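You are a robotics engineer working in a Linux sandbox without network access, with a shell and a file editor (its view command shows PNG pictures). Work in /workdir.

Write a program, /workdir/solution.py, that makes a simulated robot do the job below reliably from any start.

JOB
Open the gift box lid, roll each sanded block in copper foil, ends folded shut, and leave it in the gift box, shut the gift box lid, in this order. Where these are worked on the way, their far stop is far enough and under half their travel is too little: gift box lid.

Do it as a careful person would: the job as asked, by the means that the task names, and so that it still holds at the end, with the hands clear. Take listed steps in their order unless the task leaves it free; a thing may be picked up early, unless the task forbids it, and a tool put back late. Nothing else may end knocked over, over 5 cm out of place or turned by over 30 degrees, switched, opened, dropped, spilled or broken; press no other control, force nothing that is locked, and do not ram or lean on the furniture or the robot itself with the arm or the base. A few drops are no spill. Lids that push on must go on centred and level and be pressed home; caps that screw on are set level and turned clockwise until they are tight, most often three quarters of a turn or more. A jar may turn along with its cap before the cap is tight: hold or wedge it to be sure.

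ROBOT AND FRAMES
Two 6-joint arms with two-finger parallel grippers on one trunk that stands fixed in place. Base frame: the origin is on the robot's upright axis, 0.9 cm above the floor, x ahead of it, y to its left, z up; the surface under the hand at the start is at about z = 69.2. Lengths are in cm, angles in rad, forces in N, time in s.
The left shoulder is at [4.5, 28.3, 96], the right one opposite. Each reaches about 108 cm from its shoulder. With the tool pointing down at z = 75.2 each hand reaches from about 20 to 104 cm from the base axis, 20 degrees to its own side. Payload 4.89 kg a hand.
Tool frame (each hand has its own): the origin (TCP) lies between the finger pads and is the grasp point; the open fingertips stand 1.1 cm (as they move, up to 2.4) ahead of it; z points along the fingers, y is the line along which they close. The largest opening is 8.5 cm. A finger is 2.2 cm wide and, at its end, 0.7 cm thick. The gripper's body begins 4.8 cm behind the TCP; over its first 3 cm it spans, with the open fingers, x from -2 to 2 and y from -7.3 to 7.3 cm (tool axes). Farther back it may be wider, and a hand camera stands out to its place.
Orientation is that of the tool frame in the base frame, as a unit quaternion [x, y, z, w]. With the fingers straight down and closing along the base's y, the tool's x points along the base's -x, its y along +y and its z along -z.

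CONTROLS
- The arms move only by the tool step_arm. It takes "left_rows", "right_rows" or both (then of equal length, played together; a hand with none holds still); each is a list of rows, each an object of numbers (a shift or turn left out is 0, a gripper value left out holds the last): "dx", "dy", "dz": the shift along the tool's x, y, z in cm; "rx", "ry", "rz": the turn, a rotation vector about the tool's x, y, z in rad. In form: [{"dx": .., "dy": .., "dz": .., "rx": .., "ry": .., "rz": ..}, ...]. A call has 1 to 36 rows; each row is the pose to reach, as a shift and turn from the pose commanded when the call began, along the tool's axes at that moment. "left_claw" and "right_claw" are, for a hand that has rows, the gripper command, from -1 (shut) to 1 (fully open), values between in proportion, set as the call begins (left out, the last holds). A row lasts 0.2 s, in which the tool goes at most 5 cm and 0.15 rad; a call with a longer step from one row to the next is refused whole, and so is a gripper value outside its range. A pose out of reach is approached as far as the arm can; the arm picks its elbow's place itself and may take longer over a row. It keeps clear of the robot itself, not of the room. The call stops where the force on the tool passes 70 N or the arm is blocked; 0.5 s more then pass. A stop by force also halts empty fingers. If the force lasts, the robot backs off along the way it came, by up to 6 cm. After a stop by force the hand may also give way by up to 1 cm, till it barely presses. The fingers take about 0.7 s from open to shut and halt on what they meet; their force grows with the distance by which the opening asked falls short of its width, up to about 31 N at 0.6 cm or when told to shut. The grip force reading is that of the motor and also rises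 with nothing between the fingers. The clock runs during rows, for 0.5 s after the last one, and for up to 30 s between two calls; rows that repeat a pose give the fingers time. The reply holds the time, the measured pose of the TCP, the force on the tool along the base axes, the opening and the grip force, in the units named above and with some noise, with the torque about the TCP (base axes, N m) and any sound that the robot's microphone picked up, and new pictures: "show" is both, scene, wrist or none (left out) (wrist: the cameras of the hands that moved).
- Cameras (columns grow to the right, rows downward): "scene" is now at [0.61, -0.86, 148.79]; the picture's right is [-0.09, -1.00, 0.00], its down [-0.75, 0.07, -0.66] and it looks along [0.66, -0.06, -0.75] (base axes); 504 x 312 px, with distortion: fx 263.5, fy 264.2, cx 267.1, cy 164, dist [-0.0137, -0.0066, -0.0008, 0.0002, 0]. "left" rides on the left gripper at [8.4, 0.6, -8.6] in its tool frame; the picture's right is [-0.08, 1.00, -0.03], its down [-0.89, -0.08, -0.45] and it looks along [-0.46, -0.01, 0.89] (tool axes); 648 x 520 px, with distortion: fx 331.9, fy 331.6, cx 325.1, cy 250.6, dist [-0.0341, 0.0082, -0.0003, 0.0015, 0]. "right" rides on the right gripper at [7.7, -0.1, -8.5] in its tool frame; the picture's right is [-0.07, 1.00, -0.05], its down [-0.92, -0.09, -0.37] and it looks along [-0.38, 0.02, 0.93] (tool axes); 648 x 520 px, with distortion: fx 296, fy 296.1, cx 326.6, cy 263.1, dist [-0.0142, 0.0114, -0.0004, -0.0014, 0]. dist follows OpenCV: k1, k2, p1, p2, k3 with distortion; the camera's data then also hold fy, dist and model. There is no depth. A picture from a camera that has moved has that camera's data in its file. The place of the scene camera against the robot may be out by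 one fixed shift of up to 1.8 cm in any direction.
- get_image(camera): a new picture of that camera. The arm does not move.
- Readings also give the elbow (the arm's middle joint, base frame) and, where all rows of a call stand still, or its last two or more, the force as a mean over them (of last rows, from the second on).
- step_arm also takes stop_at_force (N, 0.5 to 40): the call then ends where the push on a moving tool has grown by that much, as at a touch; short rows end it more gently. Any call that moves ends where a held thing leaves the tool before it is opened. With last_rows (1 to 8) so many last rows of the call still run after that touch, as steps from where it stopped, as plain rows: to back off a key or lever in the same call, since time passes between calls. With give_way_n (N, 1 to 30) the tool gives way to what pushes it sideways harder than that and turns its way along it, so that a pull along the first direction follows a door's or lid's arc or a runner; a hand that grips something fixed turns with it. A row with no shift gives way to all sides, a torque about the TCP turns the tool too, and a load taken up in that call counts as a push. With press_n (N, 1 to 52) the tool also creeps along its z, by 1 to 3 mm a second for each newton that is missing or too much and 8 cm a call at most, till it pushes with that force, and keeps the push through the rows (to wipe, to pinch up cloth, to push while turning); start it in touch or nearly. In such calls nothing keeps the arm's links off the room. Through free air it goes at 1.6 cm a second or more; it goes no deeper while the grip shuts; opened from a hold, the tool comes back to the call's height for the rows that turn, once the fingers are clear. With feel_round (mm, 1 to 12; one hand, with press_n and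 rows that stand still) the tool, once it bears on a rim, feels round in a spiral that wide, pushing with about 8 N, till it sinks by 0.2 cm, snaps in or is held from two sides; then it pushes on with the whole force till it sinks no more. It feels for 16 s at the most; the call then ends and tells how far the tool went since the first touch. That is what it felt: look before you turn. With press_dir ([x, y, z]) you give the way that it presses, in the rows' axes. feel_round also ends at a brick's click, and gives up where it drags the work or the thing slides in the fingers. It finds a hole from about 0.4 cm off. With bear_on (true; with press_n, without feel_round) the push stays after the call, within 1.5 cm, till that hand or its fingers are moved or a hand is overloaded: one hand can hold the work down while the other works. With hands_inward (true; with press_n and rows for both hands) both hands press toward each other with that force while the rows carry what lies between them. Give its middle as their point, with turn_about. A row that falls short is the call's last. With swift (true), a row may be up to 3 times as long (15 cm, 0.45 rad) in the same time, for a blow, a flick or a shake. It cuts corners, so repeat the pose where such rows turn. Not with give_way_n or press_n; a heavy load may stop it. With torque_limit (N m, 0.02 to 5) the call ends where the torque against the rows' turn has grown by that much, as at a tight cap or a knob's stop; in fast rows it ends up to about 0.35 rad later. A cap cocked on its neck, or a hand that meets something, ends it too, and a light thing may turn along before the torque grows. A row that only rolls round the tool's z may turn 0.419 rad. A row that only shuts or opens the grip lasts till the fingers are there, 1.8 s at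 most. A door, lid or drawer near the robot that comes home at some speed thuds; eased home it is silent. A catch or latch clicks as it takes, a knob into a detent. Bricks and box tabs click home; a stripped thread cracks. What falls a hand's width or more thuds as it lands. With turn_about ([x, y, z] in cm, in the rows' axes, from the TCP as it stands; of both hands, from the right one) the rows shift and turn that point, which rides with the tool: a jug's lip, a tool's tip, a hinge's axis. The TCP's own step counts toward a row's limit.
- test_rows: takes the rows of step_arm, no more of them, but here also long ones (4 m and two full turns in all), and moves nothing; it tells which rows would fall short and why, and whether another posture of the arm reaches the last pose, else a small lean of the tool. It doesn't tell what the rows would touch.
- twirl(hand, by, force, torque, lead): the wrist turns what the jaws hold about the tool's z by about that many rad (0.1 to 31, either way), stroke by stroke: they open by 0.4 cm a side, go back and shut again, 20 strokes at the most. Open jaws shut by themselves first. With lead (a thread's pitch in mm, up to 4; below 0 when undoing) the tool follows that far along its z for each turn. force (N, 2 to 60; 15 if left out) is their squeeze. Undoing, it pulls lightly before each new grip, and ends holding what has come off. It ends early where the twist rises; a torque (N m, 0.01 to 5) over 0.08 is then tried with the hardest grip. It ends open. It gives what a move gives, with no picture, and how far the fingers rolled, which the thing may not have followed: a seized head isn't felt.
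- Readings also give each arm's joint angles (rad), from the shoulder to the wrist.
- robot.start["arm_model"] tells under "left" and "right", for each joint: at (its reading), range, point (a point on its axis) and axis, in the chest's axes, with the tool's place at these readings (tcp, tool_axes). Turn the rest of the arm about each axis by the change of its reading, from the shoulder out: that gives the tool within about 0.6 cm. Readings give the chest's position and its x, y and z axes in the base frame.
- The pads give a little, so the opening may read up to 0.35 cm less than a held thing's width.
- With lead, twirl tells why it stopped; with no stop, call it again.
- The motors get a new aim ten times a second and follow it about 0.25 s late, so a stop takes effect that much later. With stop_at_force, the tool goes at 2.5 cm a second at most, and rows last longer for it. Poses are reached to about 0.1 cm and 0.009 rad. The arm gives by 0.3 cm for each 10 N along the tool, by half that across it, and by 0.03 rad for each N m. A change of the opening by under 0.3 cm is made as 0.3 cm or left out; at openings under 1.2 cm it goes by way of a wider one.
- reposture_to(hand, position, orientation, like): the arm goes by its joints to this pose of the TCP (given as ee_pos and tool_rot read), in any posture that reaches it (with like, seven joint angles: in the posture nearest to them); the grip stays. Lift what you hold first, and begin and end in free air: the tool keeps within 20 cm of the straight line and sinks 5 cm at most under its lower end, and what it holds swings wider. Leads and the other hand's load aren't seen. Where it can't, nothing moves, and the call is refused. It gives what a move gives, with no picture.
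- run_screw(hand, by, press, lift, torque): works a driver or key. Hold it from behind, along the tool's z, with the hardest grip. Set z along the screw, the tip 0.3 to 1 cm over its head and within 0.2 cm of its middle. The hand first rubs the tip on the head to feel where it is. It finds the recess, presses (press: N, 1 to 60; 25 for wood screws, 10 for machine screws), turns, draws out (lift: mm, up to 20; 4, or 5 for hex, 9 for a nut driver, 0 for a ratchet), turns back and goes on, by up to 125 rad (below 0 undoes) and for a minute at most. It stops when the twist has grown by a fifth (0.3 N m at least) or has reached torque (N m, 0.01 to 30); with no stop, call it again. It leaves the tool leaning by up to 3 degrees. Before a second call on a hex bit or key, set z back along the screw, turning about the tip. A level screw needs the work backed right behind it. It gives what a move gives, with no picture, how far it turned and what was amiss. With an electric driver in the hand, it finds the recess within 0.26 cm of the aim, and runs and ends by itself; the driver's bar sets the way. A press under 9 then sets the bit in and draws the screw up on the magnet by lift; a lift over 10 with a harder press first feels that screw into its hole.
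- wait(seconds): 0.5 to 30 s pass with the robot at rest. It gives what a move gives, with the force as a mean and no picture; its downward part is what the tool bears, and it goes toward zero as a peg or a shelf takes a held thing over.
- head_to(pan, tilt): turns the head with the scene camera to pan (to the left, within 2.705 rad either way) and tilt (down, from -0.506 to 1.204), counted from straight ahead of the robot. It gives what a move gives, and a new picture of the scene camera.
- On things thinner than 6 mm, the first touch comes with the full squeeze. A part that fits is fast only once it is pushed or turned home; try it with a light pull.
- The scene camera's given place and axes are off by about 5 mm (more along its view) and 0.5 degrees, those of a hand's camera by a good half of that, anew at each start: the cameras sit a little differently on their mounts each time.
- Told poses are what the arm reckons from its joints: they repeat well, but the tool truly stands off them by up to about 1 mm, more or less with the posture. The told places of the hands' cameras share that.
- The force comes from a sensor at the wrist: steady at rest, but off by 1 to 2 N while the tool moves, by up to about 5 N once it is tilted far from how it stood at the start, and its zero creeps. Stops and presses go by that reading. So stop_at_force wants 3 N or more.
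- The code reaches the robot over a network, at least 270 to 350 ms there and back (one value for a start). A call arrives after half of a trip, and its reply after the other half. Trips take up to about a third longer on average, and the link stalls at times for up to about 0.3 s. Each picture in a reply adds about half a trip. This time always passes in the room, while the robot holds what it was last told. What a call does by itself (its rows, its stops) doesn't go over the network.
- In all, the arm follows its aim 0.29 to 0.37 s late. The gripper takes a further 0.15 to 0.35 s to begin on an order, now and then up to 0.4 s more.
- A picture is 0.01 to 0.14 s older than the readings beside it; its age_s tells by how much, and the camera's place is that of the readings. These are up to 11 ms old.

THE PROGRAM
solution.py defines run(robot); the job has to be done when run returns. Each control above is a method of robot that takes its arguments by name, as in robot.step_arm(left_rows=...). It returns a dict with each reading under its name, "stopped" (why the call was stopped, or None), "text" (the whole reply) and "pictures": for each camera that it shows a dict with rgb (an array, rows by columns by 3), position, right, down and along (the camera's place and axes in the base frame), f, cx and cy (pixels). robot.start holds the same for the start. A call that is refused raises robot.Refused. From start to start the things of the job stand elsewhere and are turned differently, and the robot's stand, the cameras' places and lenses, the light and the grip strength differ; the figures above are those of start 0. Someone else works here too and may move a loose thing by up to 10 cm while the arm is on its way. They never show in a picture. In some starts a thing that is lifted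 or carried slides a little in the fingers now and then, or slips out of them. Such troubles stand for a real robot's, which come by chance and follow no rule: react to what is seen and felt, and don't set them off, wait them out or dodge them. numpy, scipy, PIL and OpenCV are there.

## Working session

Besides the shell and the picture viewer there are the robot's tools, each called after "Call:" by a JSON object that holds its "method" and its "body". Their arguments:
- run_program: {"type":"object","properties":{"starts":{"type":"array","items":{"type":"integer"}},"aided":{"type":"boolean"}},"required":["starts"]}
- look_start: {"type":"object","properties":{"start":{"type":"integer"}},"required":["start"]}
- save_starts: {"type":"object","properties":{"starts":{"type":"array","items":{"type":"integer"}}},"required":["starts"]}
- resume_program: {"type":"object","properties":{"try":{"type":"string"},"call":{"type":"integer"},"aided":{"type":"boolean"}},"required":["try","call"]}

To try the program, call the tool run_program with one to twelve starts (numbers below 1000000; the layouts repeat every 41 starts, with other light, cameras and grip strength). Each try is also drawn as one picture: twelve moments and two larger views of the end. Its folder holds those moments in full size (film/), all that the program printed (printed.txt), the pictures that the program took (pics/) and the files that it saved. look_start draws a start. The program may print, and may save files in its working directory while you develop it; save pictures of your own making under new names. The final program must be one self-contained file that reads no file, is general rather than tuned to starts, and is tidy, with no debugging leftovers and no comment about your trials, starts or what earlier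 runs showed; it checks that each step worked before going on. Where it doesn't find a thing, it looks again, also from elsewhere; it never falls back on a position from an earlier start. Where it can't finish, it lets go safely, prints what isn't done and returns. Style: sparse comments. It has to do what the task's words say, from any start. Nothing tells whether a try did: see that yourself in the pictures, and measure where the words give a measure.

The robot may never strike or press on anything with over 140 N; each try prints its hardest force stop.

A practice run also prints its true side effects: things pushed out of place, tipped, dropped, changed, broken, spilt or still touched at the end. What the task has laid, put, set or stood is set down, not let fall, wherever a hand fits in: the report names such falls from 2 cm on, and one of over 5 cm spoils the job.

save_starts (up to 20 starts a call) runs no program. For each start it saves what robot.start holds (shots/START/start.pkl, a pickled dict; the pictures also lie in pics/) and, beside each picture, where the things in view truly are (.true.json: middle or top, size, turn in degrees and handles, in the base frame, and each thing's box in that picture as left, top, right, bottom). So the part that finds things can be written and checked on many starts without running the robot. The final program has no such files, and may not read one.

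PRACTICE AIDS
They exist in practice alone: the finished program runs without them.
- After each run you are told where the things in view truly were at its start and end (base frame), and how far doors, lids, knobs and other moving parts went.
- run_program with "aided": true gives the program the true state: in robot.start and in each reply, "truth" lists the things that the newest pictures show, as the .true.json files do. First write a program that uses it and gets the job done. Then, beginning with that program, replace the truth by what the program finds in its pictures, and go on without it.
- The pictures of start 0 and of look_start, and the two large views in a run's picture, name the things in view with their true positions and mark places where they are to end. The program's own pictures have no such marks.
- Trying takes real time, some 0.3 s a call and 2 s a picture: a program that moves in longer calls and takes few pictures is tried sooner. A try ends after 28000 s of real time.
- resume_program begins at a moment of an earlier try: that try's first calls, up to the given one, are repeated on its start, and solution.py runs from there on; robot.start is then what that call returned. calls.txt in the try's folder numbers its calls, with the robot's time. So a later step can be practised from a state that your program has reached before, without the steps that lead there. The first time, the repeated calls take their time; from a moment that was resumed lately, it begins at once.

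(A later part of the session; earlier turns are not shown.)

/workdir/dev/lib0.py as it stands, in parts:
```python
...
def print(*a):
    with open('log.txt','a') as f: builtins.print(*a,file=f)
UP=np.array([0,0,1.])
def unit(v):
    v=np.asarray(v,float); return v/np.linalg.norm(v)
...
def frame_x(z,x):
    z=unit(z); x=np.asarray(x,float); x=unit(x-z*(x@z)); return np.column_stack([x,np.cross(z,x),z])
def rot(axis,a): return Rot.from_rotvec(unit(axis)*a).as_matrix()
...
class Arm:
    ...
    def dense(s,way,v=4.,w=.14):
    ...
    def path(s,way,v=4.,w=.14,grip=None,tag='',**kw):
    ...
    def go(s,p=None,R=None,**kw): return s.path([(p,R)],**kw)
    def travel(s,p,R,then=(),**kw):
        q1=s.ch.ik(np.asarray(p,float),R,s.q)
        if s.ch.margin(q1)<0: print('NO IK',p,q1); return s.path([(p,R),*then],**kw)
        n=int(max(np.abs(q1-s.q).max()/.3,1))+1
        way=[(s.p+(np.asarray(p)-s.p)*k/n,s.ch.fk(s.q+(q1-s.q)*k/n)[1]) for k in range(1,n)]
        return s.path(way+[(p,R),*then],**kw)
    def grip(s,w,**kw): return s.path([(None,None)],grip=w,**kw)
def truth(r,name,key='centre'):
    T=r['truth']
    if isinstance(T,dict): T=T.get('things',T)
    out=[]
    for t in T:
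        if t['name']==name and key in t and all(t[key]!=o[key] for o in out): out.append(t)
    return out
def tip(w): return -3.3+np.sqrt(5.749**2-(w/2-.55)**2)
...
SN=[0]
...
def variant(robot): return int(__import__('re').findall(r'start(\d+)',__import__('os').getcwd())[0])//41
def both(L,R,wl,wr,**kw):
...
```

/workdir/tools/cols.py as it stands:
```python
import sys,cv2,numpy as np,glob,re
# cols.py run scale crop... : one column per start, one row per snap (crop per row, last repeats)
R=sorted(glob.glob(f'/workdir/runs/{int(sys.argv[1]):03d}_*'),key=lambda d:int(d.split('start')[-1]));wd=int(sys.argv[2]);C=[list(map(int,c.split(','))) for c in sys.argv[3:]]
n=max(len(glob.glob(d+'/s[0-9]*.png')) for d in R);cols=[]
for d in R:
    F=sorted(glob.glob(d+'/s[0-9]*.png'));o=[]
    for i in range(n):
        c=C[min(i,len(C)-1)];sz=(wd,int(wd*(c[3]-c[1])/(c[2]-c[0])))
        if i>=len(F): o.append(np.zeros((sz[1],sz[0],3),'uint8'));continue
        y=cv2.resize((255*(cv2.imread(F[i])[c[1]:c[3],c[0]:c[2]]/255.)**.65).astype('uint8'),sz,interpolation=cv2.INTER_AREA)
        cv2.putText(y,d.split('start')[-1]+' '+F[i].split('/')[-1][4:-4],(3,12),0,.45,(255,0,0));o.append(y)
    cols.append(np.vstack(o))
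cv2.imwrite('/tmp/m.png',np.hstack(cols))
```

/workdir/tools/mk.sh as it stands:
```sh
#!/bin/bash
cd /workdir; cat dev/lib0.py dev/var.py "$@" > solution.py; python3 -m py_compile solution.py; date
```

View /tmp/lay.png

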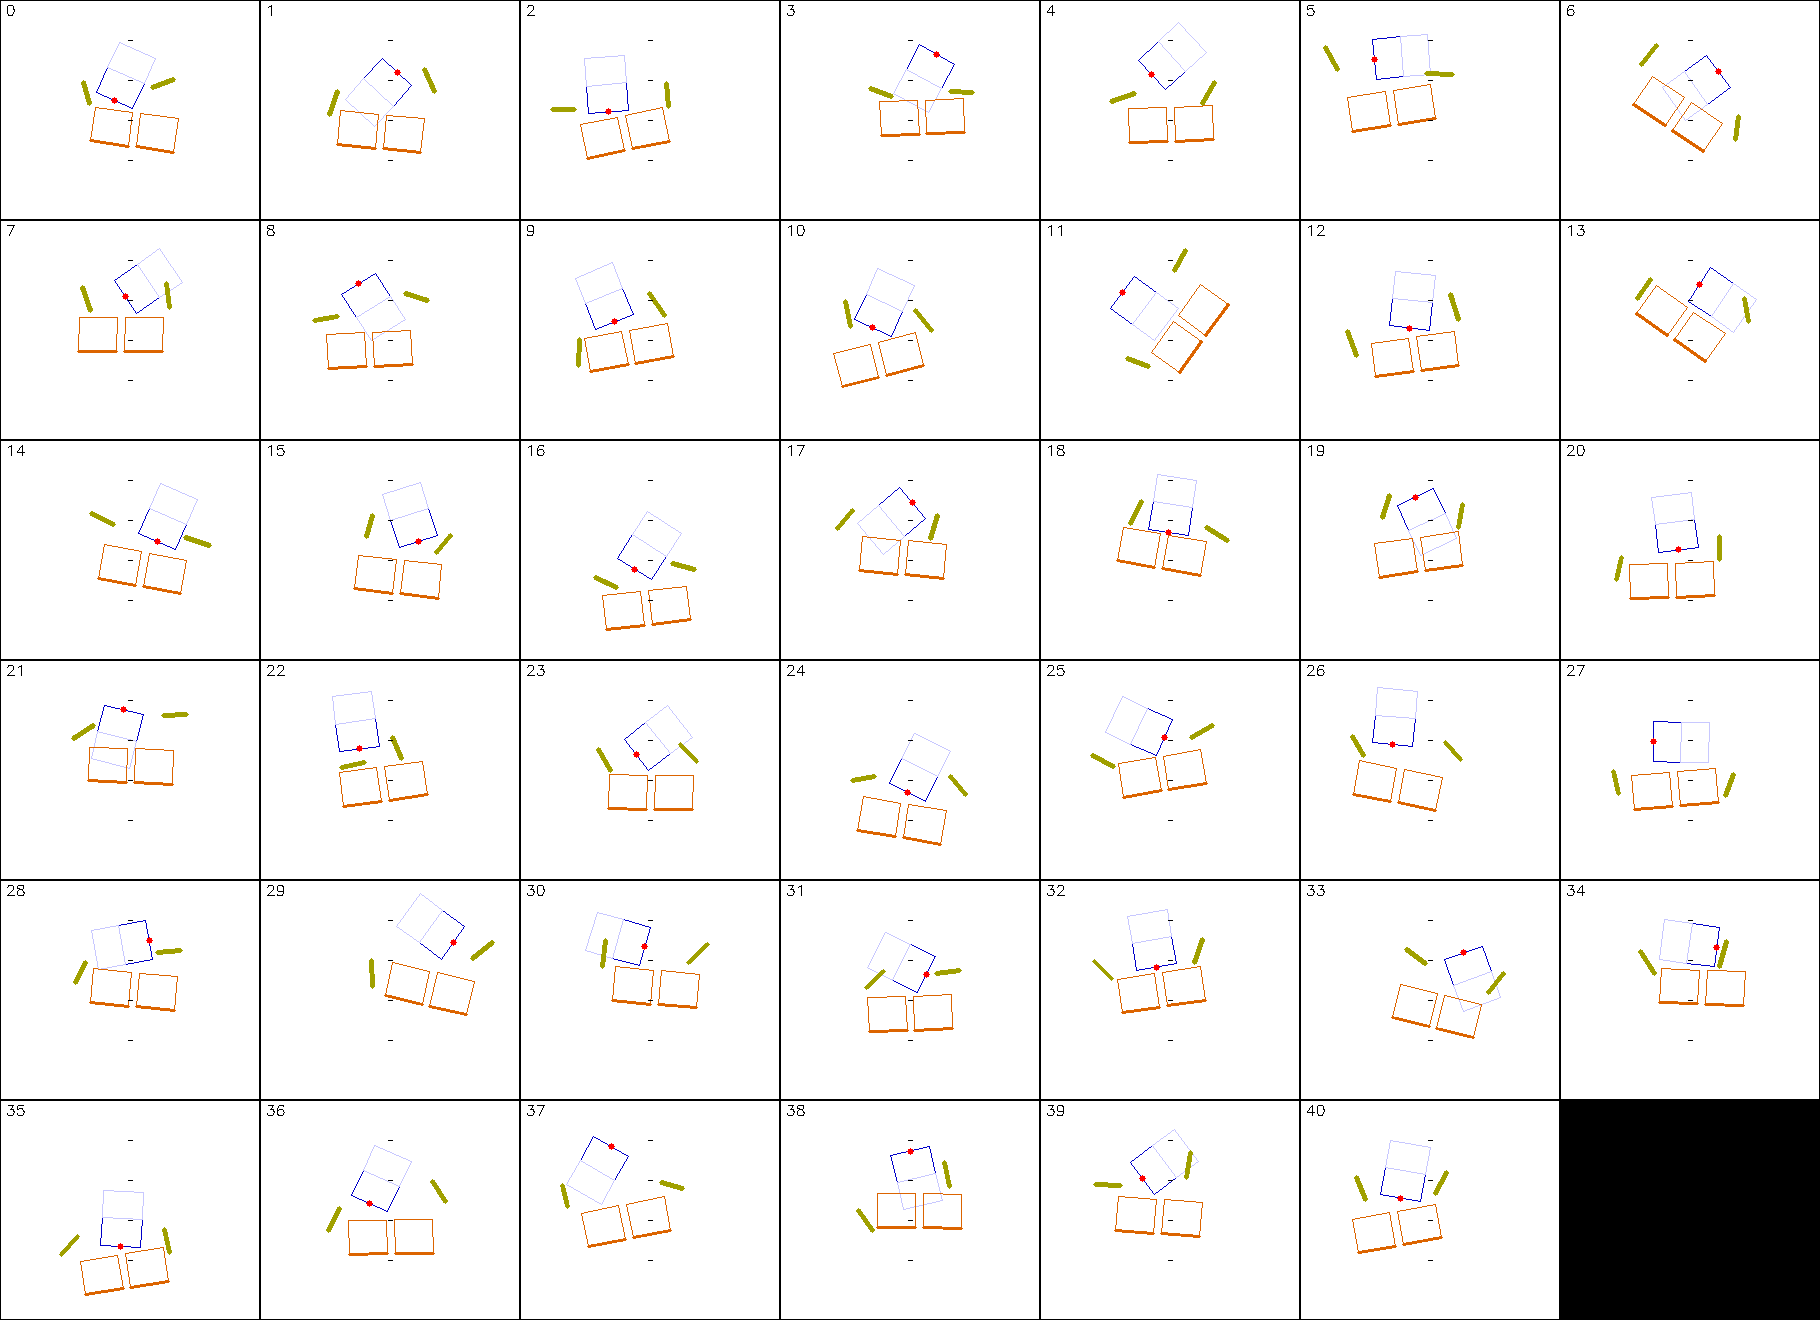

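```bash
cd /workdir && cat > dev/f4.py <<'EOF'
def flap(robot,L,R,x0,r,k,top,over,off):
    F=truth(robot.start,'copper foil sheet')[0];B=truth(robot.start,'sanded block')[0]
    c=np.array(F['own_corners']);u=unit(c[3]-c[0]);a=np.cross(UP,u);e=(c[0]+c[1])/2
    Rd=frame_x(-UP,a);bl,bw,bh=B['size']
    z0=e[2]-.26;e[2]=z0
    y=np.radians(B['yaw']);ba=np.array([np.cos(y),np.sin(y),0]);bc=np.array(B['centre']);bc[2]=z0
    Rb=frame_x(-UP,ba*np.sign(-ba[0]))
    L.travel(bc+UP*10,Rb,[(bc+UP*2.8,None)],grip=4.5)
    L.grip(0)
    D=x0+bw/2
    L.go(bc+UP*8);L.travel(e+u*D+UP*8,Rd,[(e+u*D+UP*2.9,None)])
    L.grip(4)
    P=lambda x,z,s=0:e+u*x+UP*z+a*s
    hw=1.1;Q=frame_x(-UP,-u)
    L.go(P(D,6));L.travel(P(-hw-.6,6),Q)
    L.go(P(-hw-.6,tip(8.5)+.6),grip=8.5,v=1.5)
    L.go(P(-hw-.6,tip(8.5)-.5),v=.1,stop_at_force=3)
    e[2]=L.mp[2]-tip(8.5);print('table',e[2])
    T=lambda x,z:(P(x-hw,z+tip(8.5)),None)
    L.path([T(-.6,.02),T(.4,.02)],v=.4);e+=u*.4
    Qa=frame_x(-UP+a*.5-u*.25,-a);k_=Qa.T@-UP;pa=P(15,0)-Qa@[1.1*np.sign(k_[0]),.5*np.sign(k_[1]),tip(0)]
    R.travel(pa+UP*6-a*6,Qa,[(pa+UP*.5,None)],grip=0);R.go(pa-UP*.6,v=.15,stop_at_force=5)
    arc=[(.2+k*t+r*(1-np.cos(t)),r*np.sin(t)+.02) for t in np.linspace(0,top,16)]
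    if over: x,z=arc[-1];arc+=[(x+(x0+over-x)*np.sin(s),bh+.5+(z-bh-.5)*np.cos(s)) for s in np.linspace(0,np.pi/2,8)[1:]]
    L.path([T(*p) for p in arc],v=.7)
    x,z=arc[-1]
    L.path([T(x-2,z+1.2),T(x-2,7)],v=1)
    R.path([(pa+UP*2,None),(pa+UP*12-a*14,None)],v=2)
    xc=x0+bw/2;w=8.
    L.travel(P(xc,9,off),Rd,[(P(xc,tip(bw)+.3,off),None)],grip=w)
    L.grip(0)
    return P(xc,0),u,a,(bl,bw,bh)
def seer(robot,O,t,c):
    def see(H,tag):
        r=robot.get_image(camera=H.side);SN[0]+=1
        cv2.imwrite(f's{SN[0]:02d}_{tag}.png',r['pictures'][H.side]['rgb'][...,::-1])
        b=min(truth(r,'sanded block') or [{'centre':O+UP}],key=lambda x:np.linalg.norm(x['centre']-O))
        f=min(truth(r,'copper foil sheet'),key=lambda x:np.linalg.norm(x['centre']-O))
        M=np.array([t,UP,c]);bc=np.array(b['centre'])
        print('SEE',tag,'block',np.round(M@(bc-O),1),'corners',*[np.round(M@(p-bc),1) for p in f['own_corners']],'w',H.w)
    return see
def roll(robot,A,B,O,t,a,size,span,high,see):
    bl,w,h=size;q=np.pi/4;out={A:a,B:-a}
    def G(H,C,b,w,h,back=0,side=0):
        z=rot(a,b)@-UP
        return C-z*(tip(w)-h/2+.6+back)+out[H]*(span+side),frame_x(z,out[H])
    H,K=A,B
    for n in range(5):
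        C0=O+UP*(h/2+.35);C1=O+t*1.2+UP*(3.4 if n<high else 2.5)
        way=[]
        if n:
            if n<=high: way+=[G(H,C,b,w,h) for b in np.linspace(-q,0,7)[1:]]+[G(H,C0+(C-C0)*s,0,w,h) for s in(.6,.25,0)]
            else: way+=[G(H,C0+(C-C0)*np.sin(-2*b),b,w,h) for b in np.linspace(-q,0,7)[1:]]
            way+=way[-1:]
        if n==4:
            H.path(way);break
        C=C1
        way+=[G(H,C0+(C-C0)*np.sin(2*b),b,w,h) for b in np.linspace(0,q,7)[1:]]
        wk=K.dense([G(K,C+UP*2,0,h,w,5,14),G(K,C,-q,h,w,5,12)]);wk+=wk[-1:]*(len(way)-len(wk))
        wk+=[G(K,C,-q,h,w,*x) for x in((5,8),(5,4),(5,1),(4.5,0),(3.5,0),(2.3,0),(1.1,0),(0,0))]
        both(H,K,way,wk,**{K.side+'_claw':(h+2)/4.25-1})
        K.grip(0)
        H.path([G(H,C,q,w,h,*x) for x in[(0,0)]*4+[(1,0),(2.5,0),(5,0),(6,4),(6,8),(6,12)]],grip=w+1.3,v=4.5)
        see(K,f'Q{n}')
        H,K,w,h=K,H,h,w
    H.grip(w+1.5);H.go(*G(H,C0,0,w,h,9,-2));see(H,'end')
EOF
cat > dev/e31.py <<'EOF'
def run(robot):
    V=variant(robot)
    fl=[(3.3,1.9,.25,1.9,0),(5.,4.1,.25,1.6,2.3),(4.2,3.2,.25,1.7,1.6)][V%3]
    span=[1.6,2.6][V//3%2];high=[2,0][V//6]
    A=Arm(robot,'left');B=Arm(robot,'right')
    O,u,a,size=flap(robot,A,B,*fl,span)
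    see=seer(robot,O,u,a);see(A,'A0')
    roll(robot,A,B,O,u,a,size,span,high,see)
EOF
tools/mk.sh dev/f4.py dev/e31.py
```

```text
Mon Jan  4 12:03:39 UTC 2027
```

Call:
{"method": "run_program", "body": {"starts": [4,45,86,127,168,209,250,291,332], "aided": true}}

```text
start 4: the program ran to its end; ended at 101 s after 38 calls; force stops 0; side effects: none; picture: runs/049_start4/film.png
truly, at the start (base frame, cm): gift box lid middle [87.2, 4.2, 75.5], turned to -0.0 degrees (shut 0.0, open 175.0); gift box top [87.3, 4.1, 70.4], turned -137.0 degrees; copper foil sheet middle [57.5, 11.1, 70.2], its own corners [[48.7, 20.3, 70.4], [49.4, 1.3, 70.4], [66.3, 1.9, 70.4], [65.7, 20.9, 70.4]], 100% lying open; copper foil sheet middle [58.3, -11.9, 70.2], its own corners [[49.5, -2.7, 70.4], [50.1, -21.7, 70.4], [67.1, -21.1, 70.4], [66.5, -2.1, 70.4]], 100% lying open; sanded block middle [71.2, 23.3, 71.0], turned 109.0 degrees; sanded block middle [73.6, -19.3, 71.0], turned -28.0 degrees
truly, at the end (base frame, cm): gift box lid middle [87.2, 4.2, 75.5], turned to -0.0 degrees (shut 0.0, open 175.0); gift box top [87.3, 4.1, 70.4], turned -137.0 degrees; copper foil sheet middle [54.0, 10.7, 71.2], its own corners [[52.5, 17.1, 72.3], [53.8, 2.7, 72.5], [55.3, 1.4, 70.3], [53.6, 20.3, 70.1]], 29% lying open; copper foil sheet middle [58.3, -11.9, 70.2], its own corners [[49.5, -2.7, 70.4], [50.1, -21.7, 70.4], [67.1, -21.1, 70.4], [66.5, -2.1, 70.4]], 100% lying open; sanded block middle [54.0, 10.9, 71.2], turned 92.0 degrees; sanded block middle [73.6, -19.3, 71.0], turned -28.0 degrees; gift box middle [87.1, 4.3, 72.5], turned -137.0 degrees
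truly, parts that move: gift box lid turns from 0 (shut) to 175 (open) degrees: -0 at the start, -0 to -0 on the way, -0 at the end

start 45: the program ran to its end; ended at 104 s after 38 calls; force stops 0; side effects: none; picture: runs/049_start45/film.png
truly, at the start (base frame, cm): gift box lid middle [87.2, 4.2, 75.5], turned to -0.0 degrees (shut 0.0, open 175.0); gift box top [87.3, 4.1, 70.4], turned -137.0 degrees; copper foil sheet middle [57.5, 11.1, 70.2], its own corners [[48.7, 20.3, 70.4], [49.4, 1.3, 70.4], [66.3, 1.9, 70.4], [65.7, 20.9, 70.4]], 100% lying open; copper foil sheet middle [58.3, -11.9, 70.2], its own corners [[49.5, -2.7, 70.4], [50.1, -21.7, 70.4], [67.1, -21.1, 70.4], [66.5, -2.1, 70.4]], 100% lying open; sanded block middle [71.2, 23.3, 71.0], turned 109.0 degrees; sanded block middle [73.6, -19.3, 71.0], turned -28.0 degrees
truly, at the end (base frame, cm): gift box lid middle [87.2, 4.2, 75.5], turned to -0.0 degrees (shut 0.0, open 175.0); copper foil sheet middle [55.3, 10.7, 71.7], its own corners [[56.0, 18.9, 70.3], [56.4, 2.1, 72.6], [53.9, 1.2, 70.9], [52.9, 19.6, 70.4]], 26% lying open; copper foil sheet middle [58.3, -11.9, 70.2], its own corners [[49.5, -2.7, 70.4], [50.1, -21.7, 70.4], [67.1, -21.1, 70.4], [66.5, -2.1, 70.4]], 100% lying open; sanded block middle [55.7, 10.4, 71.1], turned 92.0 degrees; sanded block middle [73.6, -19.3, 71.0], turned -28.0 degrees; gift box middle [87.1, 4.3, 72.5], turned -137.0 degrees
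truly, parts that move: gift box lid turns from 0 (shut) to 175 (open) degrees: -0 at the start, -0 to -0 on the way, -0 at the end

start 86: the program ran to its end; ended at 103 s after 38 calls; force stops 0; side effects: none; picture: runs/049_start86/film.png
truly, at the start (base frame, cm): gift box lid middle [87.2, 4.2, 75.5], turned to -0.0 degrees (shut 0.0, open 175.0); gift box top [87.3, 4.1, 70.4], turned -137.0 degrees; copper foil sheet middle [57.5, 11.1, 70.2], its own corners [[48.7, 20.3, 70.4], [49.4, 1.3, 70.4], [66.3, 1.9, 70.4], [65.7, 20.9, 70.4]], 100% lying open; copper foil sheet middle [58.3, -11.9, 70.2], its own corners [[49.5, -2.7, 70.4], [50.1, -21.7, 70.4], [67.1, -21.1, 70.4], [66.5, -2.1, 70.4]], 100% lying open; sanded block middle [71.2, 23.3, 71.0], turned 109.0 degrees; sanded block middle [73.6, -19.3, 71.0], turned -28.0 degrees
truly, at the end (base frame, cm): gift box lid middle [87.2, 4.2, 75.5], turned to -0.0 degrees (shut 0.0, open 175.0); copper foil sheet middle [54.6, 10.8, 71.4], its own corners [[55.1, 19.6, 71.8], [56.1, 2.3, 72.5], [54.5, 0.9, 70.1], [55.0, 19.8, 70.1]], 25% lying open; copper foil sheet middle [58.3, -11.9, 70.2], its own corners [[49.5, -2.7, 70.4], [50.1, -21.7, 70.4], [67.1, -21.1, 70.4], [66.5, -2.1, 70.4]], 100% lying open; sanded block middle [73.6, -19.3, 71.0], turned -28.0 degrees; gift box middle [87.1, 4.3, 72.5], turned -137.0 degrees
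truly, parts that move: gift box lid turns from 0 (shut) to 175 (open) degrees: -0 at the start, -0 to -0 on the way, -0 at the end

start 127: the program ran to its end; ended at 105 s after 38 calls; force stops 0; side effects: none; picture: runs/049_start127/film.png
truly, at the start (base frame, cm): gift box lid middle [87.2, 4.2, 75.5], turned to -0.0 degrees (shut 0.0, open 175.0); gift box top [87.3, 4.1, 70.4], turned -137.0 degrees; copper foil sheet middle [57.5, 11.1, 70.2], its own corners [[48.7, 20.3, 70.4], [49.4, 1.3, 70.4], [66.3, 1.9, 70.4], [65.7, 20.9, 70.4]], 100% lying open; copper foil sheet middle [58.3, -11.9, 70.2], its own corners [[49.5, -2.7, 70.4], [50.1, -21.7, 70.4], [67.1, -21.1, 70.4], [66.5, -2.1, 70.4]], 100% lying open; sanded block middle [71.2, 23.3, 71.0], turned 109.0 degrees; sanded block middle [73.6, -19.3, 71.0], turned -28.0 degrees
truly, at the end (base frame, cm): gift box lid middle [87.2, 4.2, 75.5], turned to -0.0 degrees (shut 0.0, open 175.0); gift box top [87.3, 4.1, 70.4], turned -137.0 degrees; copper foil sheet middle [53.6, 10.8, 71.1], its own corners [[53.1, 20.0, 72.5], [54.3, 2.1, 71.8], [55.1, 1.2, 70.1], [54.5, 20.2, 70.3]], 25% lying open; copper foil sheet middle [58.3, -11.9, 70.2], its own corners [[49.5, -2.7, 70.4], [50.1, -21.7, 70.4], [67.1, -21.1, 70.4], [66.5, -2.1, 70.4]], 100% lying open; sanded block middle [54.0, 10.8, 71.2], turned 92.0 degrees; sanded block middle [73.6, -19.3, 71.0], turned -28.0 degrees; gift box middle [87.1, 4.3, 72.5], turned -137.0 degrees
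truly, parts that move: gift box lid turns from 0 (shut) to 175 (open) degrees: -0 at the start, -0 to -0 on the way, -0 at the end

start 168: the program ran to its end; ended at 104 s after 38 calls; force stops 0; side effects: none; picture: runs/049_start168/film.png
truly, at the start (base frame, cm): gift box lid middle [87.2, 4.2, 75.5], turned to -0.0 degrees (shut 0.0, open 175.0); gift box top [87.3, 4.1, 70.4], turned -137.0 degrees; copper foil sheet middle [57.5, 11.1, 70.2], its own corners [[48.7, 20.3, 70.4], [49.4, 1.3, 70.4], [66.3, 1.9, 70.4], [65.7, 20.9, 70.4]], 100% lying open; copper foil sheet middle [58.3, -11.9, 70.2], its own corners [[49.5, -2.7, 70.4], [50.1, -21.7, 70.4], [67.1, -21.1, 70.4], [66.5, -2.1, 70.4]], 100% lying open; sanded block middle [71.2, 23.3, 71.0], turned 109.0 degrees; sanded block middle [73.6, -19.3, 71.0], turned -28.0 degrees
truly, at the end (base frame, cm): gift box lid middle [87.2, 4.2, 75.5], turned to -0.0 degrees (shut 0.0, open 175.0); gift box top [87.3, 4.1, 70.4], turned -137.0 degrees; copper foil sheet middle [55.4, 11.1, 71.4], its own corners [[55.9, 20.3, 71.9], [57.5, 2.4, 71.8], [55.5, 1.9, 70.1], [53.5, 20.6, 70.1]], 25% lying open; copper foil sheet middle [58.3, -11.9, 70.2], its own corners [[49.5, -2.7, 70.4], [50.1, -21.7, 70.4], [67.1, -21.1, 70.4], [66.5, -2.1, 70.4]], 100% lying open; sanded block middle [73.6, -19.3, 71.0], turned -28.0 degrees; gift box middle [87.1, 4.3, 72.5], turned -137.0 degrees
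truly, parts that move: gift box lid turns from 0 (shut) to 175 (open) degrees: -0 at the start, -0 to -0 on the way, -0 at the end

start 209: the program ran to its end; ended at 104 s after 38 calls; force stops 0; side effects: none; picture: runs/049_start209/film.png
truly, at the start (base frame, cm): gift box lid middle [87.2, 4.2, 75.5], turned to -0.0 degrees (shut 0.0, open 175.0); gift box top [87.3, 4.1, 70.4], turned -137.0 degrees; copper foil sheet middle [57.5, 11.1, 70.2], its own corners [[48.7, 20.3, 70.4], [49.4, 1.3, 70.4], [66.3, 1.9, 70.4], [65.7, 20.9, 70.4]], 100% lying open; copper foil sheet middle [58.3, -11.9, 70.2], its own corners [[49.5, -2.7, 70.4], [50.1, -21.7, 70.4], [67.1, -21.1, 70.4], [66.5, -2.1, 70.4]], 100% lying open; sanded block middle [71.2, 23.3, 71.0], turned 109.0 degrees; sanded block middle [73.6, -19.3, 71.0], turned -28.0 degrees
truly, at the end (base frame, cm): gift box lid middle [87.2, 4.2, 75.5], turned to -0.0 degrees (shut 0.0, open 175.0); gift box top [87.3, 4.1, 70.4], turned -137.0 degrees; copper foil sheet middle [54.7, 10.9, 71.3], its own corners [[53.6, 20.2, 72.1], [56.0, 2.8, 71.6], [55.3, 1.1, 70.1], [54.6, 19.7, 70.2]], 26% lying open; copper foil sheet middle [58.3, -11.9, 70.2], its own corners [[49.5, -2.7, 70.4], [50.1, -21.7, 70.4], [67.1, -21.1, 70.4], [66.5, -2.1, 70.4]], 100% lying open; sanded block middle [73.6, -19.3, 71.0], turned -28.0 degrees; gift box middle [87.1, 4.3, 72.5], turned -137.0 degrees
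truly, parts that move: gift box lid turns from 0 (shut) to 175 (open) degrees: -0 at the start, -0 to -0 on the way, -0 at the end

start 250: the program ran to its end; ended at 103 s after 38 calls; force stops 0; side effects: none; picture: runs/049_start250/film.png
truly, at the start (base frame, cm): gift box lid middle [87.2, 4.2, 75.5], turned to -0.0 degrees (shut 0.0, open 175.0); gift box top [87.3, 4.1, 70.4], turned -137.0 degrees; copper foil sheet middle [57.5, 11.1, 70.2], its own corners [[48.7, 20.3, 70.4], [49.4, 1.3, 70.4], [66.3, 1.9, 70.4], [65.7, 20.9, 70.4]], 100% lying open; copper foil sheet middle [58.3, -11.9, 70.2], its own corners [[49.5, -2.7, 70.4], [50.1, -21.7, 70.4], [67.1, -21.1, 70.4], [66.5, -2.1, 70.4]], 100% lying open; sanded block middle [71.2, 23.3, 71.0], turned 109.0 degrees; sanded block middle [73.6, -19.3, 71.0], turned -28.0 degrees
truly, at the end (base frame, cm): gift box lid middle [87.2, 4.2, 75.5], turned to -0.0 degrees (shut 0.0, open 175.0); gift box top [87.3, 4.1, 70.4], turned -137.0 degrees; copper foil sheet middle [53.9, 10.8, 71.2], its own corners [[51.9, 20.2, 71.8], [52.4, 2.2, 72.7], [54.0, 1.0, 70.1], [55.3, 19.9, 70.2]], 27% lying open; copper foil sheet middle [58.3, -11.9, 70.2], its own corners [[49.5, -2.7, 70.4], [50.1, -21.7, 70.4], [67.1, -21.1, 70.4], [66.5, -2.1, 70.4]], 100% lying open; sanded block middle [73.6, -19.3, 71.0], turned -28.0 degrees; gift box middle [87.1, 4.3, 72.5], turned -137.0 degrees
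truly, parts that move: gift box lid turns from 0 (shut) to 175 (open) degrees: -0 at the start, -0 to -0 on the way, -0 at the end

start 291: the program ran to its end; ended at 101 s after 38 calls; force stops 0; side effects: none; picture: runs/049_start291/film.png
truly, at the start (base frame, cm): gift box lid middle [87.2, 4.2, 75.5], turned to -0.0 degrees (shut 0.0, open 175.0); gift box top [87.3, 4.1, 70.4], turned -137.0 degrees; copper foil sheet middle [57.5, 11.1, 70.2], its own corners [[48.7, 20.3, 70.4], [49.4, 1.3, 70.4], [66.3, 1.9, 70.4], [65.7, 20.9, 70.4]], 100% lying open; copper foil sheet middle [58.3, -11.9, 70.2], its own corners [[49.5, -2.7, 70.4], [50.1, -21.7, 70.4], [67.1, -21.1, 70.4], [66.5, -2.1, 70.4]], 100% lying open; sanded block middle [71.2, 23.3, 71.0], turned 109.0 degrees; sanded block middle [73.6, -19.3, 71.0], turned -28.0 degrees
truly, at the end (base frame, cm): gift box lid middle [87.2, 4.2, 75.5], turned to -0.0 degrees (shut 0.0, open 175.0); copper foil sheet middle [58.0, 11.1, 70.2], its own corners [[49.2, 20.2, 70.5], [49.9, 1.3, 70.6], [66.8, 1.9, 70.4], [66.1, 20.9, 70.4]], 100% lying open; copper foil sheet middle [58.3, -11.9, 70.2], its own corners [[49.5, -2.7, 70.4], [50.1, -21.7, 70.4], [67.1, -21.1, 70.4], [66.5, -2.1, 70.4]], 100% lying open; sanded block middle [55.7, 10.9, 71.0], turned 92.0 degrees; sanded block middle [73.6, -19.3, 71.0], turned -28.0 degrees; gift box middle [87.1, 4.3, 72.5], turned -137.0 degrees
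truly, parts that move: gift box lid turns from 0 (shut) to 175 (open) degrees: -0 at the start, -0 to -0 on the way, -0 at the end

start 332: the program ran to its end; ended at 102 s after 38 calls; force stops 0; side effects: none; picture: runs/049_start332/film.png
truly, at the start (base frame, cm): gift box lid middle [87.2, 4.2, 75.5], turned to -0.0 degrees (shut 0.0, open 175.0); gift box top [87.3, 4.1, 70.4], turned -137.0 degrees; copper foil sheet middle [57.5, 11.1, 70.2], its own corners [[48.7, 20.3, 70.4], [49.4, 1.3, 70.4], [66.3, 1.9, 70.4], [65.7, 20.9, 70.4]], 100% lying open; copper foil sheet middle [58.3, -11.9, 70.2], its own corners [[49.5, -2.7, 70.4], [50.1, -21.7, 70.4], [67.1, -21.1, 70.4], [66.5, -2.1, 70.4]], 100% lying open; sanded block middle [71.2, 23.3, 71.0], turned 109.0 degrees; sanded block middle [73.6, -19.3, 71.0], turned -28.0 degrees
truly, at the end (base frame, cm): gift box lid middle [87.2, 4.2, 75.5], turned to -0.0 degrees (shut 0.0, open 175.0); copper foil sheet middle [54.7, 10.6, 71.4], its own corners [[53.1, 20.0, 72.7], [55.5, 2.4, 72.2], [55.3, 1.1, 70.2], [53.9, 19.8, 70.1]], 26% lying open; copper foil sheet middle [58.3, -11.9, 70.2], its own corners [[49.5, -2.7, 70.4], [50.1, -21.7, 70.4], [67.1, -21.1, 70.4], [66.5, -2.1, 70.4]], 100% lying open; sanded block middle [55.0, 10.9, 71.2], turned 92.0 degrees; sanded block middle [73.6, -19.3, 71.0], turned -28.0 degrees; gift box middle [87.1, 4.3, 72.5], turned -137.0 degrees
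truly, parts that move: gift box lid turns from 0 (shut) to 175 (open) degrees: -0 at the start, -0 to -0 on the way, -0 at the end
```

```bash
cd /workdir; for s in 4 127 250 45 168 291 86 209 332; do echo $s; grep -h -E "SEE|TEXT.*(reach|block)" runs/049_start$s/log.txt | sed 's/  */ /g;s/SEE//;s/corners//;s/block//' | cut -c1-150; done; python3 tools/cols.py 49 190 150,0,500,480
```

```text
4
 A0  [0.1 1. 0. ]  [-1.2 1.6 9.4] [-0.8 1.6 -9.4] [13.1 -0.6 -9.5] [13.1 -0.6 9.5] w 2.64
 Q0  [1.2 3.4 0.1]  [-0.1 2.1 9.4] [ 0.9 1.3 -9.1] [ 11.1 -3.1 -10.1] [11.9 -3.1 8.9] w 1.88
 Q1  [ 1.3 3.3 -0. ]  [ 1.5 -0.3 9.4] [ 1.5 -1. -9.1] [ 8.4 -3.1 -9.8] [ 8.6 -3.1 9.2] w 2.76
 Q2  [ 1.3 2. -0. ]  [ 0.5 -1.6 9. ] [-0.6 -0.5 -8.6] [ 5.1 -1.3 -9.3] [ 5.3 -1. 8.6] w 1.88
 Q3  [ 1.2 2.5 -0.1]  [0.2 0. 8.2] [-1.1 0.2 -8.5] [ 2.4 -2.5 -9.5] [ 1.2 -2.5 9.4] w 2.88
 end  [-0. 1.1 -0.1]  [-1.3 1.1 6.2] [-0.5 1.3 -8.2] [ 1. -0.9 -9.5] [-0.1 -1.1 9.4] w 4.08
127
 A0  [-0. 1. -0.1]  [-1.4 1.7 9.5] [-0.8 1.5 -9.4] [13.1 -0.6 -9.4] [13. -0.6 9.5] w 2.63
 Q0  [ 1. 3.4 -0.1]  [0.1 1.8 9.5] [ 0.5 1.3 -9.1] [11. -3.1 -9.8] [11.5 -3.1 9.2] w 1.93
 Q1  [ 1.1 3.3 -0.2]  [ 1.7 -0.1 9.6] [ 1.6 -0.4 -9. ] [ 8.1 -3.1 -9.8] [ 8.8 -3.1 9.2] w 2.77
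 Q2  [ 1. 2.5 -0.2]  [-0.1 -1.5 9.4] [-0.3 -1. -8.8] [ 5.4 -2.4 -9.7] [ 5.9 -2.3 9.3] w 1.93
 Q3  [ 1.1 2.5 -0.2]  [-1.2 0.4 9.3] [-0.8 0.7 -8.8] [ 2.4 -2.4 -9.7] [ 2.6 -2. 9.3] w 2.77
 end  [-0.1 1.1 -0.2]  [-0.6 1.3 9.2] [-0. 0.6 -8.7] [ 0.8 -1.1 -9.6] [ 0.8 -0.9 9.4] w 4.09
250
 A0  [ 0.1 1. -0.1]  [-1.1 1.5 9.5] [-1. 1.5 -9.4] [13. -0.6 -9.5] [13. -0.6 9.5] w 2.65
 Q0  [ 1.2 2.5 -0. ]  [0.1 1.8 9.5] [ 0.7 1.3 -9.1] [ 11.1 -2.2 -10.2] [12.1 -2.2 8.8] w 1.93
 Q1  [ 1.3 2.4 -0. ]  [ 1.5 -0.3 9.5] [ 1.8 -0.6 -9.1] [ 8.7 -2.1 -9.8] [ 8.9 -2.1 9.2] w 2.75
 Q2  [ 1.2 2.3 -0. ]  [ 0. -1.3 9.4] [-0.8 -1. -8.8] [ 5.5 -1.9 -9.8] [ 5.8 -2.1 9.2] w 1.88
 Q3  [ 1.3 2.5 -0. ]  [-0.9 -0.7 9.4] [-1.3 -0.3 -8.9] [ 0.9 -2.5 -9.9] [ 2.6 -2.1 9. ] w 3.08
 end  [ 0.1 1.1 -0.1]  [-1.9 0.6 9.4] [-2. 1.5 -8.6] [-0.4 -1.1 -9.9] [ 1.5 -1. 9. ] w 4.08
45
 A0  [ 0.1 1. -0. ]  [-0.9 3.1 9.4] [ 0.1 2.9 -9.3] [11.4 -0.6 -9.4] [11.3 -0.6 9.6] w 2.65
 Q0  [ 1.1 3.5 -0.2]  [2.2 1.3 9.2] [ 1.9 0.2 -9. ] [ 9.8 -3.3 -9.7] [10. -3.2 9.4] w 1.92
 Q1  [ 1.2 3.4 -0.2]  [ 1.7 -2.3 9.1] [ 0.6 -1.9 -8.9] [ 6.5 -3.2 -9.5] [ 6.6 -3.2 9.5] w 2.76
 Q2  [ 1.2 2.4 -0.2]  [-0.3 -0.3 9.4] [-1. 0.2 -8.9] [ 3.7 -2.2 -9.5] [ 3.9 -2.4 9.5] w 1.88
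 Q3  [ 0.9 2.7 -0.3]  [-0.2 1.5 9.1] [-0.9 2. -8.5] [-1.4 -1.4 -9.5] [-0.5 -2.6 9.1] w 3.08
 end  [-0.1 1. -0.6]  [ 0.6 -0.8 8.5] [ 0.4 1.5 -8.3] [-2.1 -0.2 -9.1] [-2.5 -0.7 9.3] w 4.16
168
 A0  [ 0.1 1.1 -0.1]  [-1.6 3.1 9.6] [ 0.6 2.7 -9.2] [11.5 -0.6 -9.2] [11.3 -0.6 9.8] w 2.64
 Q0  [ 1.3 3.5 -0.1]  [1.6 2.1 9.5] [ 2.1 -0.2 -9. ] [ 9.6 -3.2 -9.7] [10. -3.2 9.3] w 1.93
 Q1  [ 1.3 3.3 -0.1]  [ 2.2 -1.5 9.5] [ 0.2 -2.1 -8.7] [ 6.8 -3. -9.3] [ 6.7 -3.2 9.6] w 2.76
 Q2  [ 1.3 2.5 -0.1]  [-0.2 -0.8 9.5] [-1.6 0.4 -8.6] [ 4.3 -2. -9.1] [ 3.2 -2.3 9.9] w 1.93
 Q3  [1.3 2.5 0. ]  [-0.7 1.3 9.2] [ 0.5 1.7 -8.7] [ 1. -2.4 -9.2] [-0.1 -2.4 9.7] w 2.76
 end  [ 0.1 1.2 -0. ]  [0.4 0.7 9.3] [ 1.4 0.6 -8.7] [-0.6 -1.1 -9.1] [-2. -1.1 9.7] w 4.08
291
 A0  [-0.1 0.9 -0. ]  [-6.1 -0.5 9.4] [-6. -0.4 -9.5] [10.9 -0.6 -9.5] [10.8 -0.6 9.5] w 2.59
 Q0  [1.2 2.5 0. ]  [-7.4 -2.1 9.4] [-7.3 -2. -9.5] [ 9.6 -2.2 -9.5] [ 9.5 -2.2 9.5] w 1.8
 Q1  [1.2 2.5 0. ]  [-7.4 -2.1 9.4] [-7.3 -2. -9.5] [ 9.6 -2.2 -9.5] [ 9.5 -2.2 9.5] w 2.63
 Q2  [1.2 2.6 0. ]  [-7.4 -2.2 9.4] [-7.3 -2.1 -9.5] [ 9.6 -2.3 -9.5] [ 9.5 -2.3 9.5] w 1.8
 Q3  [ 1.2 2.5 -0.1]  [-7.4 -2.1 9.5] [-7.3 -2. -9.4] [ 9.6 -2.2 -9.4] [ 9.5 -2.2 9.6] w 2.59
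 end  [-0.1 0.9 -0.1]  [-6.2 -0.5 9.5] [-6.1 -0.4 -9.4] [10.8 -0.6 -9.4] [10.7 -0.6 9.6] w 4.1
86
 A0  [ 0.1 1. -0. ]  [-0.9 2.4 9.4] [-0.9 2.5 -9.4] [12.2 -0.6 -9.5] [12.2 -0.6 9.5] w 2.64
 Q0  [1.2 3.3 0.1]  [1.2 1.9 9.4] [ 1.3 0.3 -9. ] [ 9.7 -3.1 -10.4] [11.2 -3. 8.5] w 1.92
 Q1  [1.3 3.3 0. ]  [ 2.2 -1.1 9.3] [ 1.1 -1.3 -9. ] [ 6.4 -3.1 -10.6] [ 8.5 -3.1 8.3] w 2.76
 Q2  [1.1 2.4 0.1]  [ 0.1 -0.5 8.8] [-0.9 -0.6 -9. ] [ 4.4 -1.7 -10.1] [ 4.9 -1.9 8.9] w 1.88
 Q3  [1.1 2.6 0.1]  [0.1 1. 8.3] [-0.3 1.6 -8.8] [ 0.4 -2.5 -10.3] [ 2.1 -2.6 8.5] w 2.88
 end  [0.1 1.2 0.1]  [0.4 0.5 8.5] [ 0.8 1.2 -8.8] [ -0.9 -1.2 -10.2] [ 0.3 -1.2 8.7] w 4.08
209
 A0  [ 0.1 1.1 -0. ]  [-1.1 2.4 9.4] [-0.6 2.4 -9.4] [12.3 -0.6 -9.4] [12.2 -0.6 9.6] w 2.63
 Q0  [1.2 3.5 0.1]  [1. 2. 9.5] [ 1.5 1. -8.9] [ 10.3 -3.2 -10. ] [10.9 -3.1 9. ] w 1.92
 Q1  [1.3 3.5 0. ]  [ 2.4 -0.3 9.5] [ 1.1 -1.8 -8.7] [ 5.8 -3.2 -10.6] [ 8.3 -1.2 8. ] w 2.77
 Q2  [1.2 2.5 0.1]  [ 0.3 -1.8 9.4] [-0.7 -0.2 -8.8] [ 4. -1.6 -10.2] [ 5.2 -1.2 8.7] w 1.92
 Q3  [ 1.3 2.6 -0.1]  [-0.9 1. 9.1] [-0.2 1. -8.7] [ 1.1 -2.3 -10.1] [ 1.9 -2.4 8.8] w 2.77
 end  [ 0.1 1.2 -0. ]  [-1.1 0.9 9.2] [ 0.7 0.4 -8.2] [-0. -1.1 -9.9] [-0.1 -1. 8.7] w 4.07
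332
 A0  [ 0.2 1. -0. ]  [-1. 2.4 9.4] [-0.8 2.4 -9.4] [12.3 -0.7 -9.5] [12.2 -0.7 9.5] w 2.64
 Q0  [ 1.1 2.6 -0. ]  [0.9 1.8 9.5] [ 1.8 1.2 -8.9] [ 10.1 -2.4 -10.3] [11.2 -2.3 8.7] w 1.92
 Q1  [1.4 2.4 0. ]  [ 1.8 -0.5 9.4] [ 1.4 -2.1 -8.6] [ 7.4 -2.1 -10.2] [ 8.1 -2.1 8.8] w 2.76
 Q2  [ 1.3 2. -0.1]  [ 0. -1.8 9.4] [-1.1 -0.1 -8.6] [ 3.6 -0.3 -9.7] [ 3.8 -1.3 9.1] w 1.88
 Q3  [ 1.4 2.5 -0.1]  [-1.7 0. 9.3] [-0.6 1.1 -8.7] [ 1.2 -2.5 -9.7] [ 0.7 -2.5 8.9] w 3.08
 end  [ 0. 1.1 -0.1]  [-1.6 1.5 9.2] [ 0.2 1. -8.5] [-0. -1. -9.8] [-0.8 -1.1 8.9] w 4.16
```

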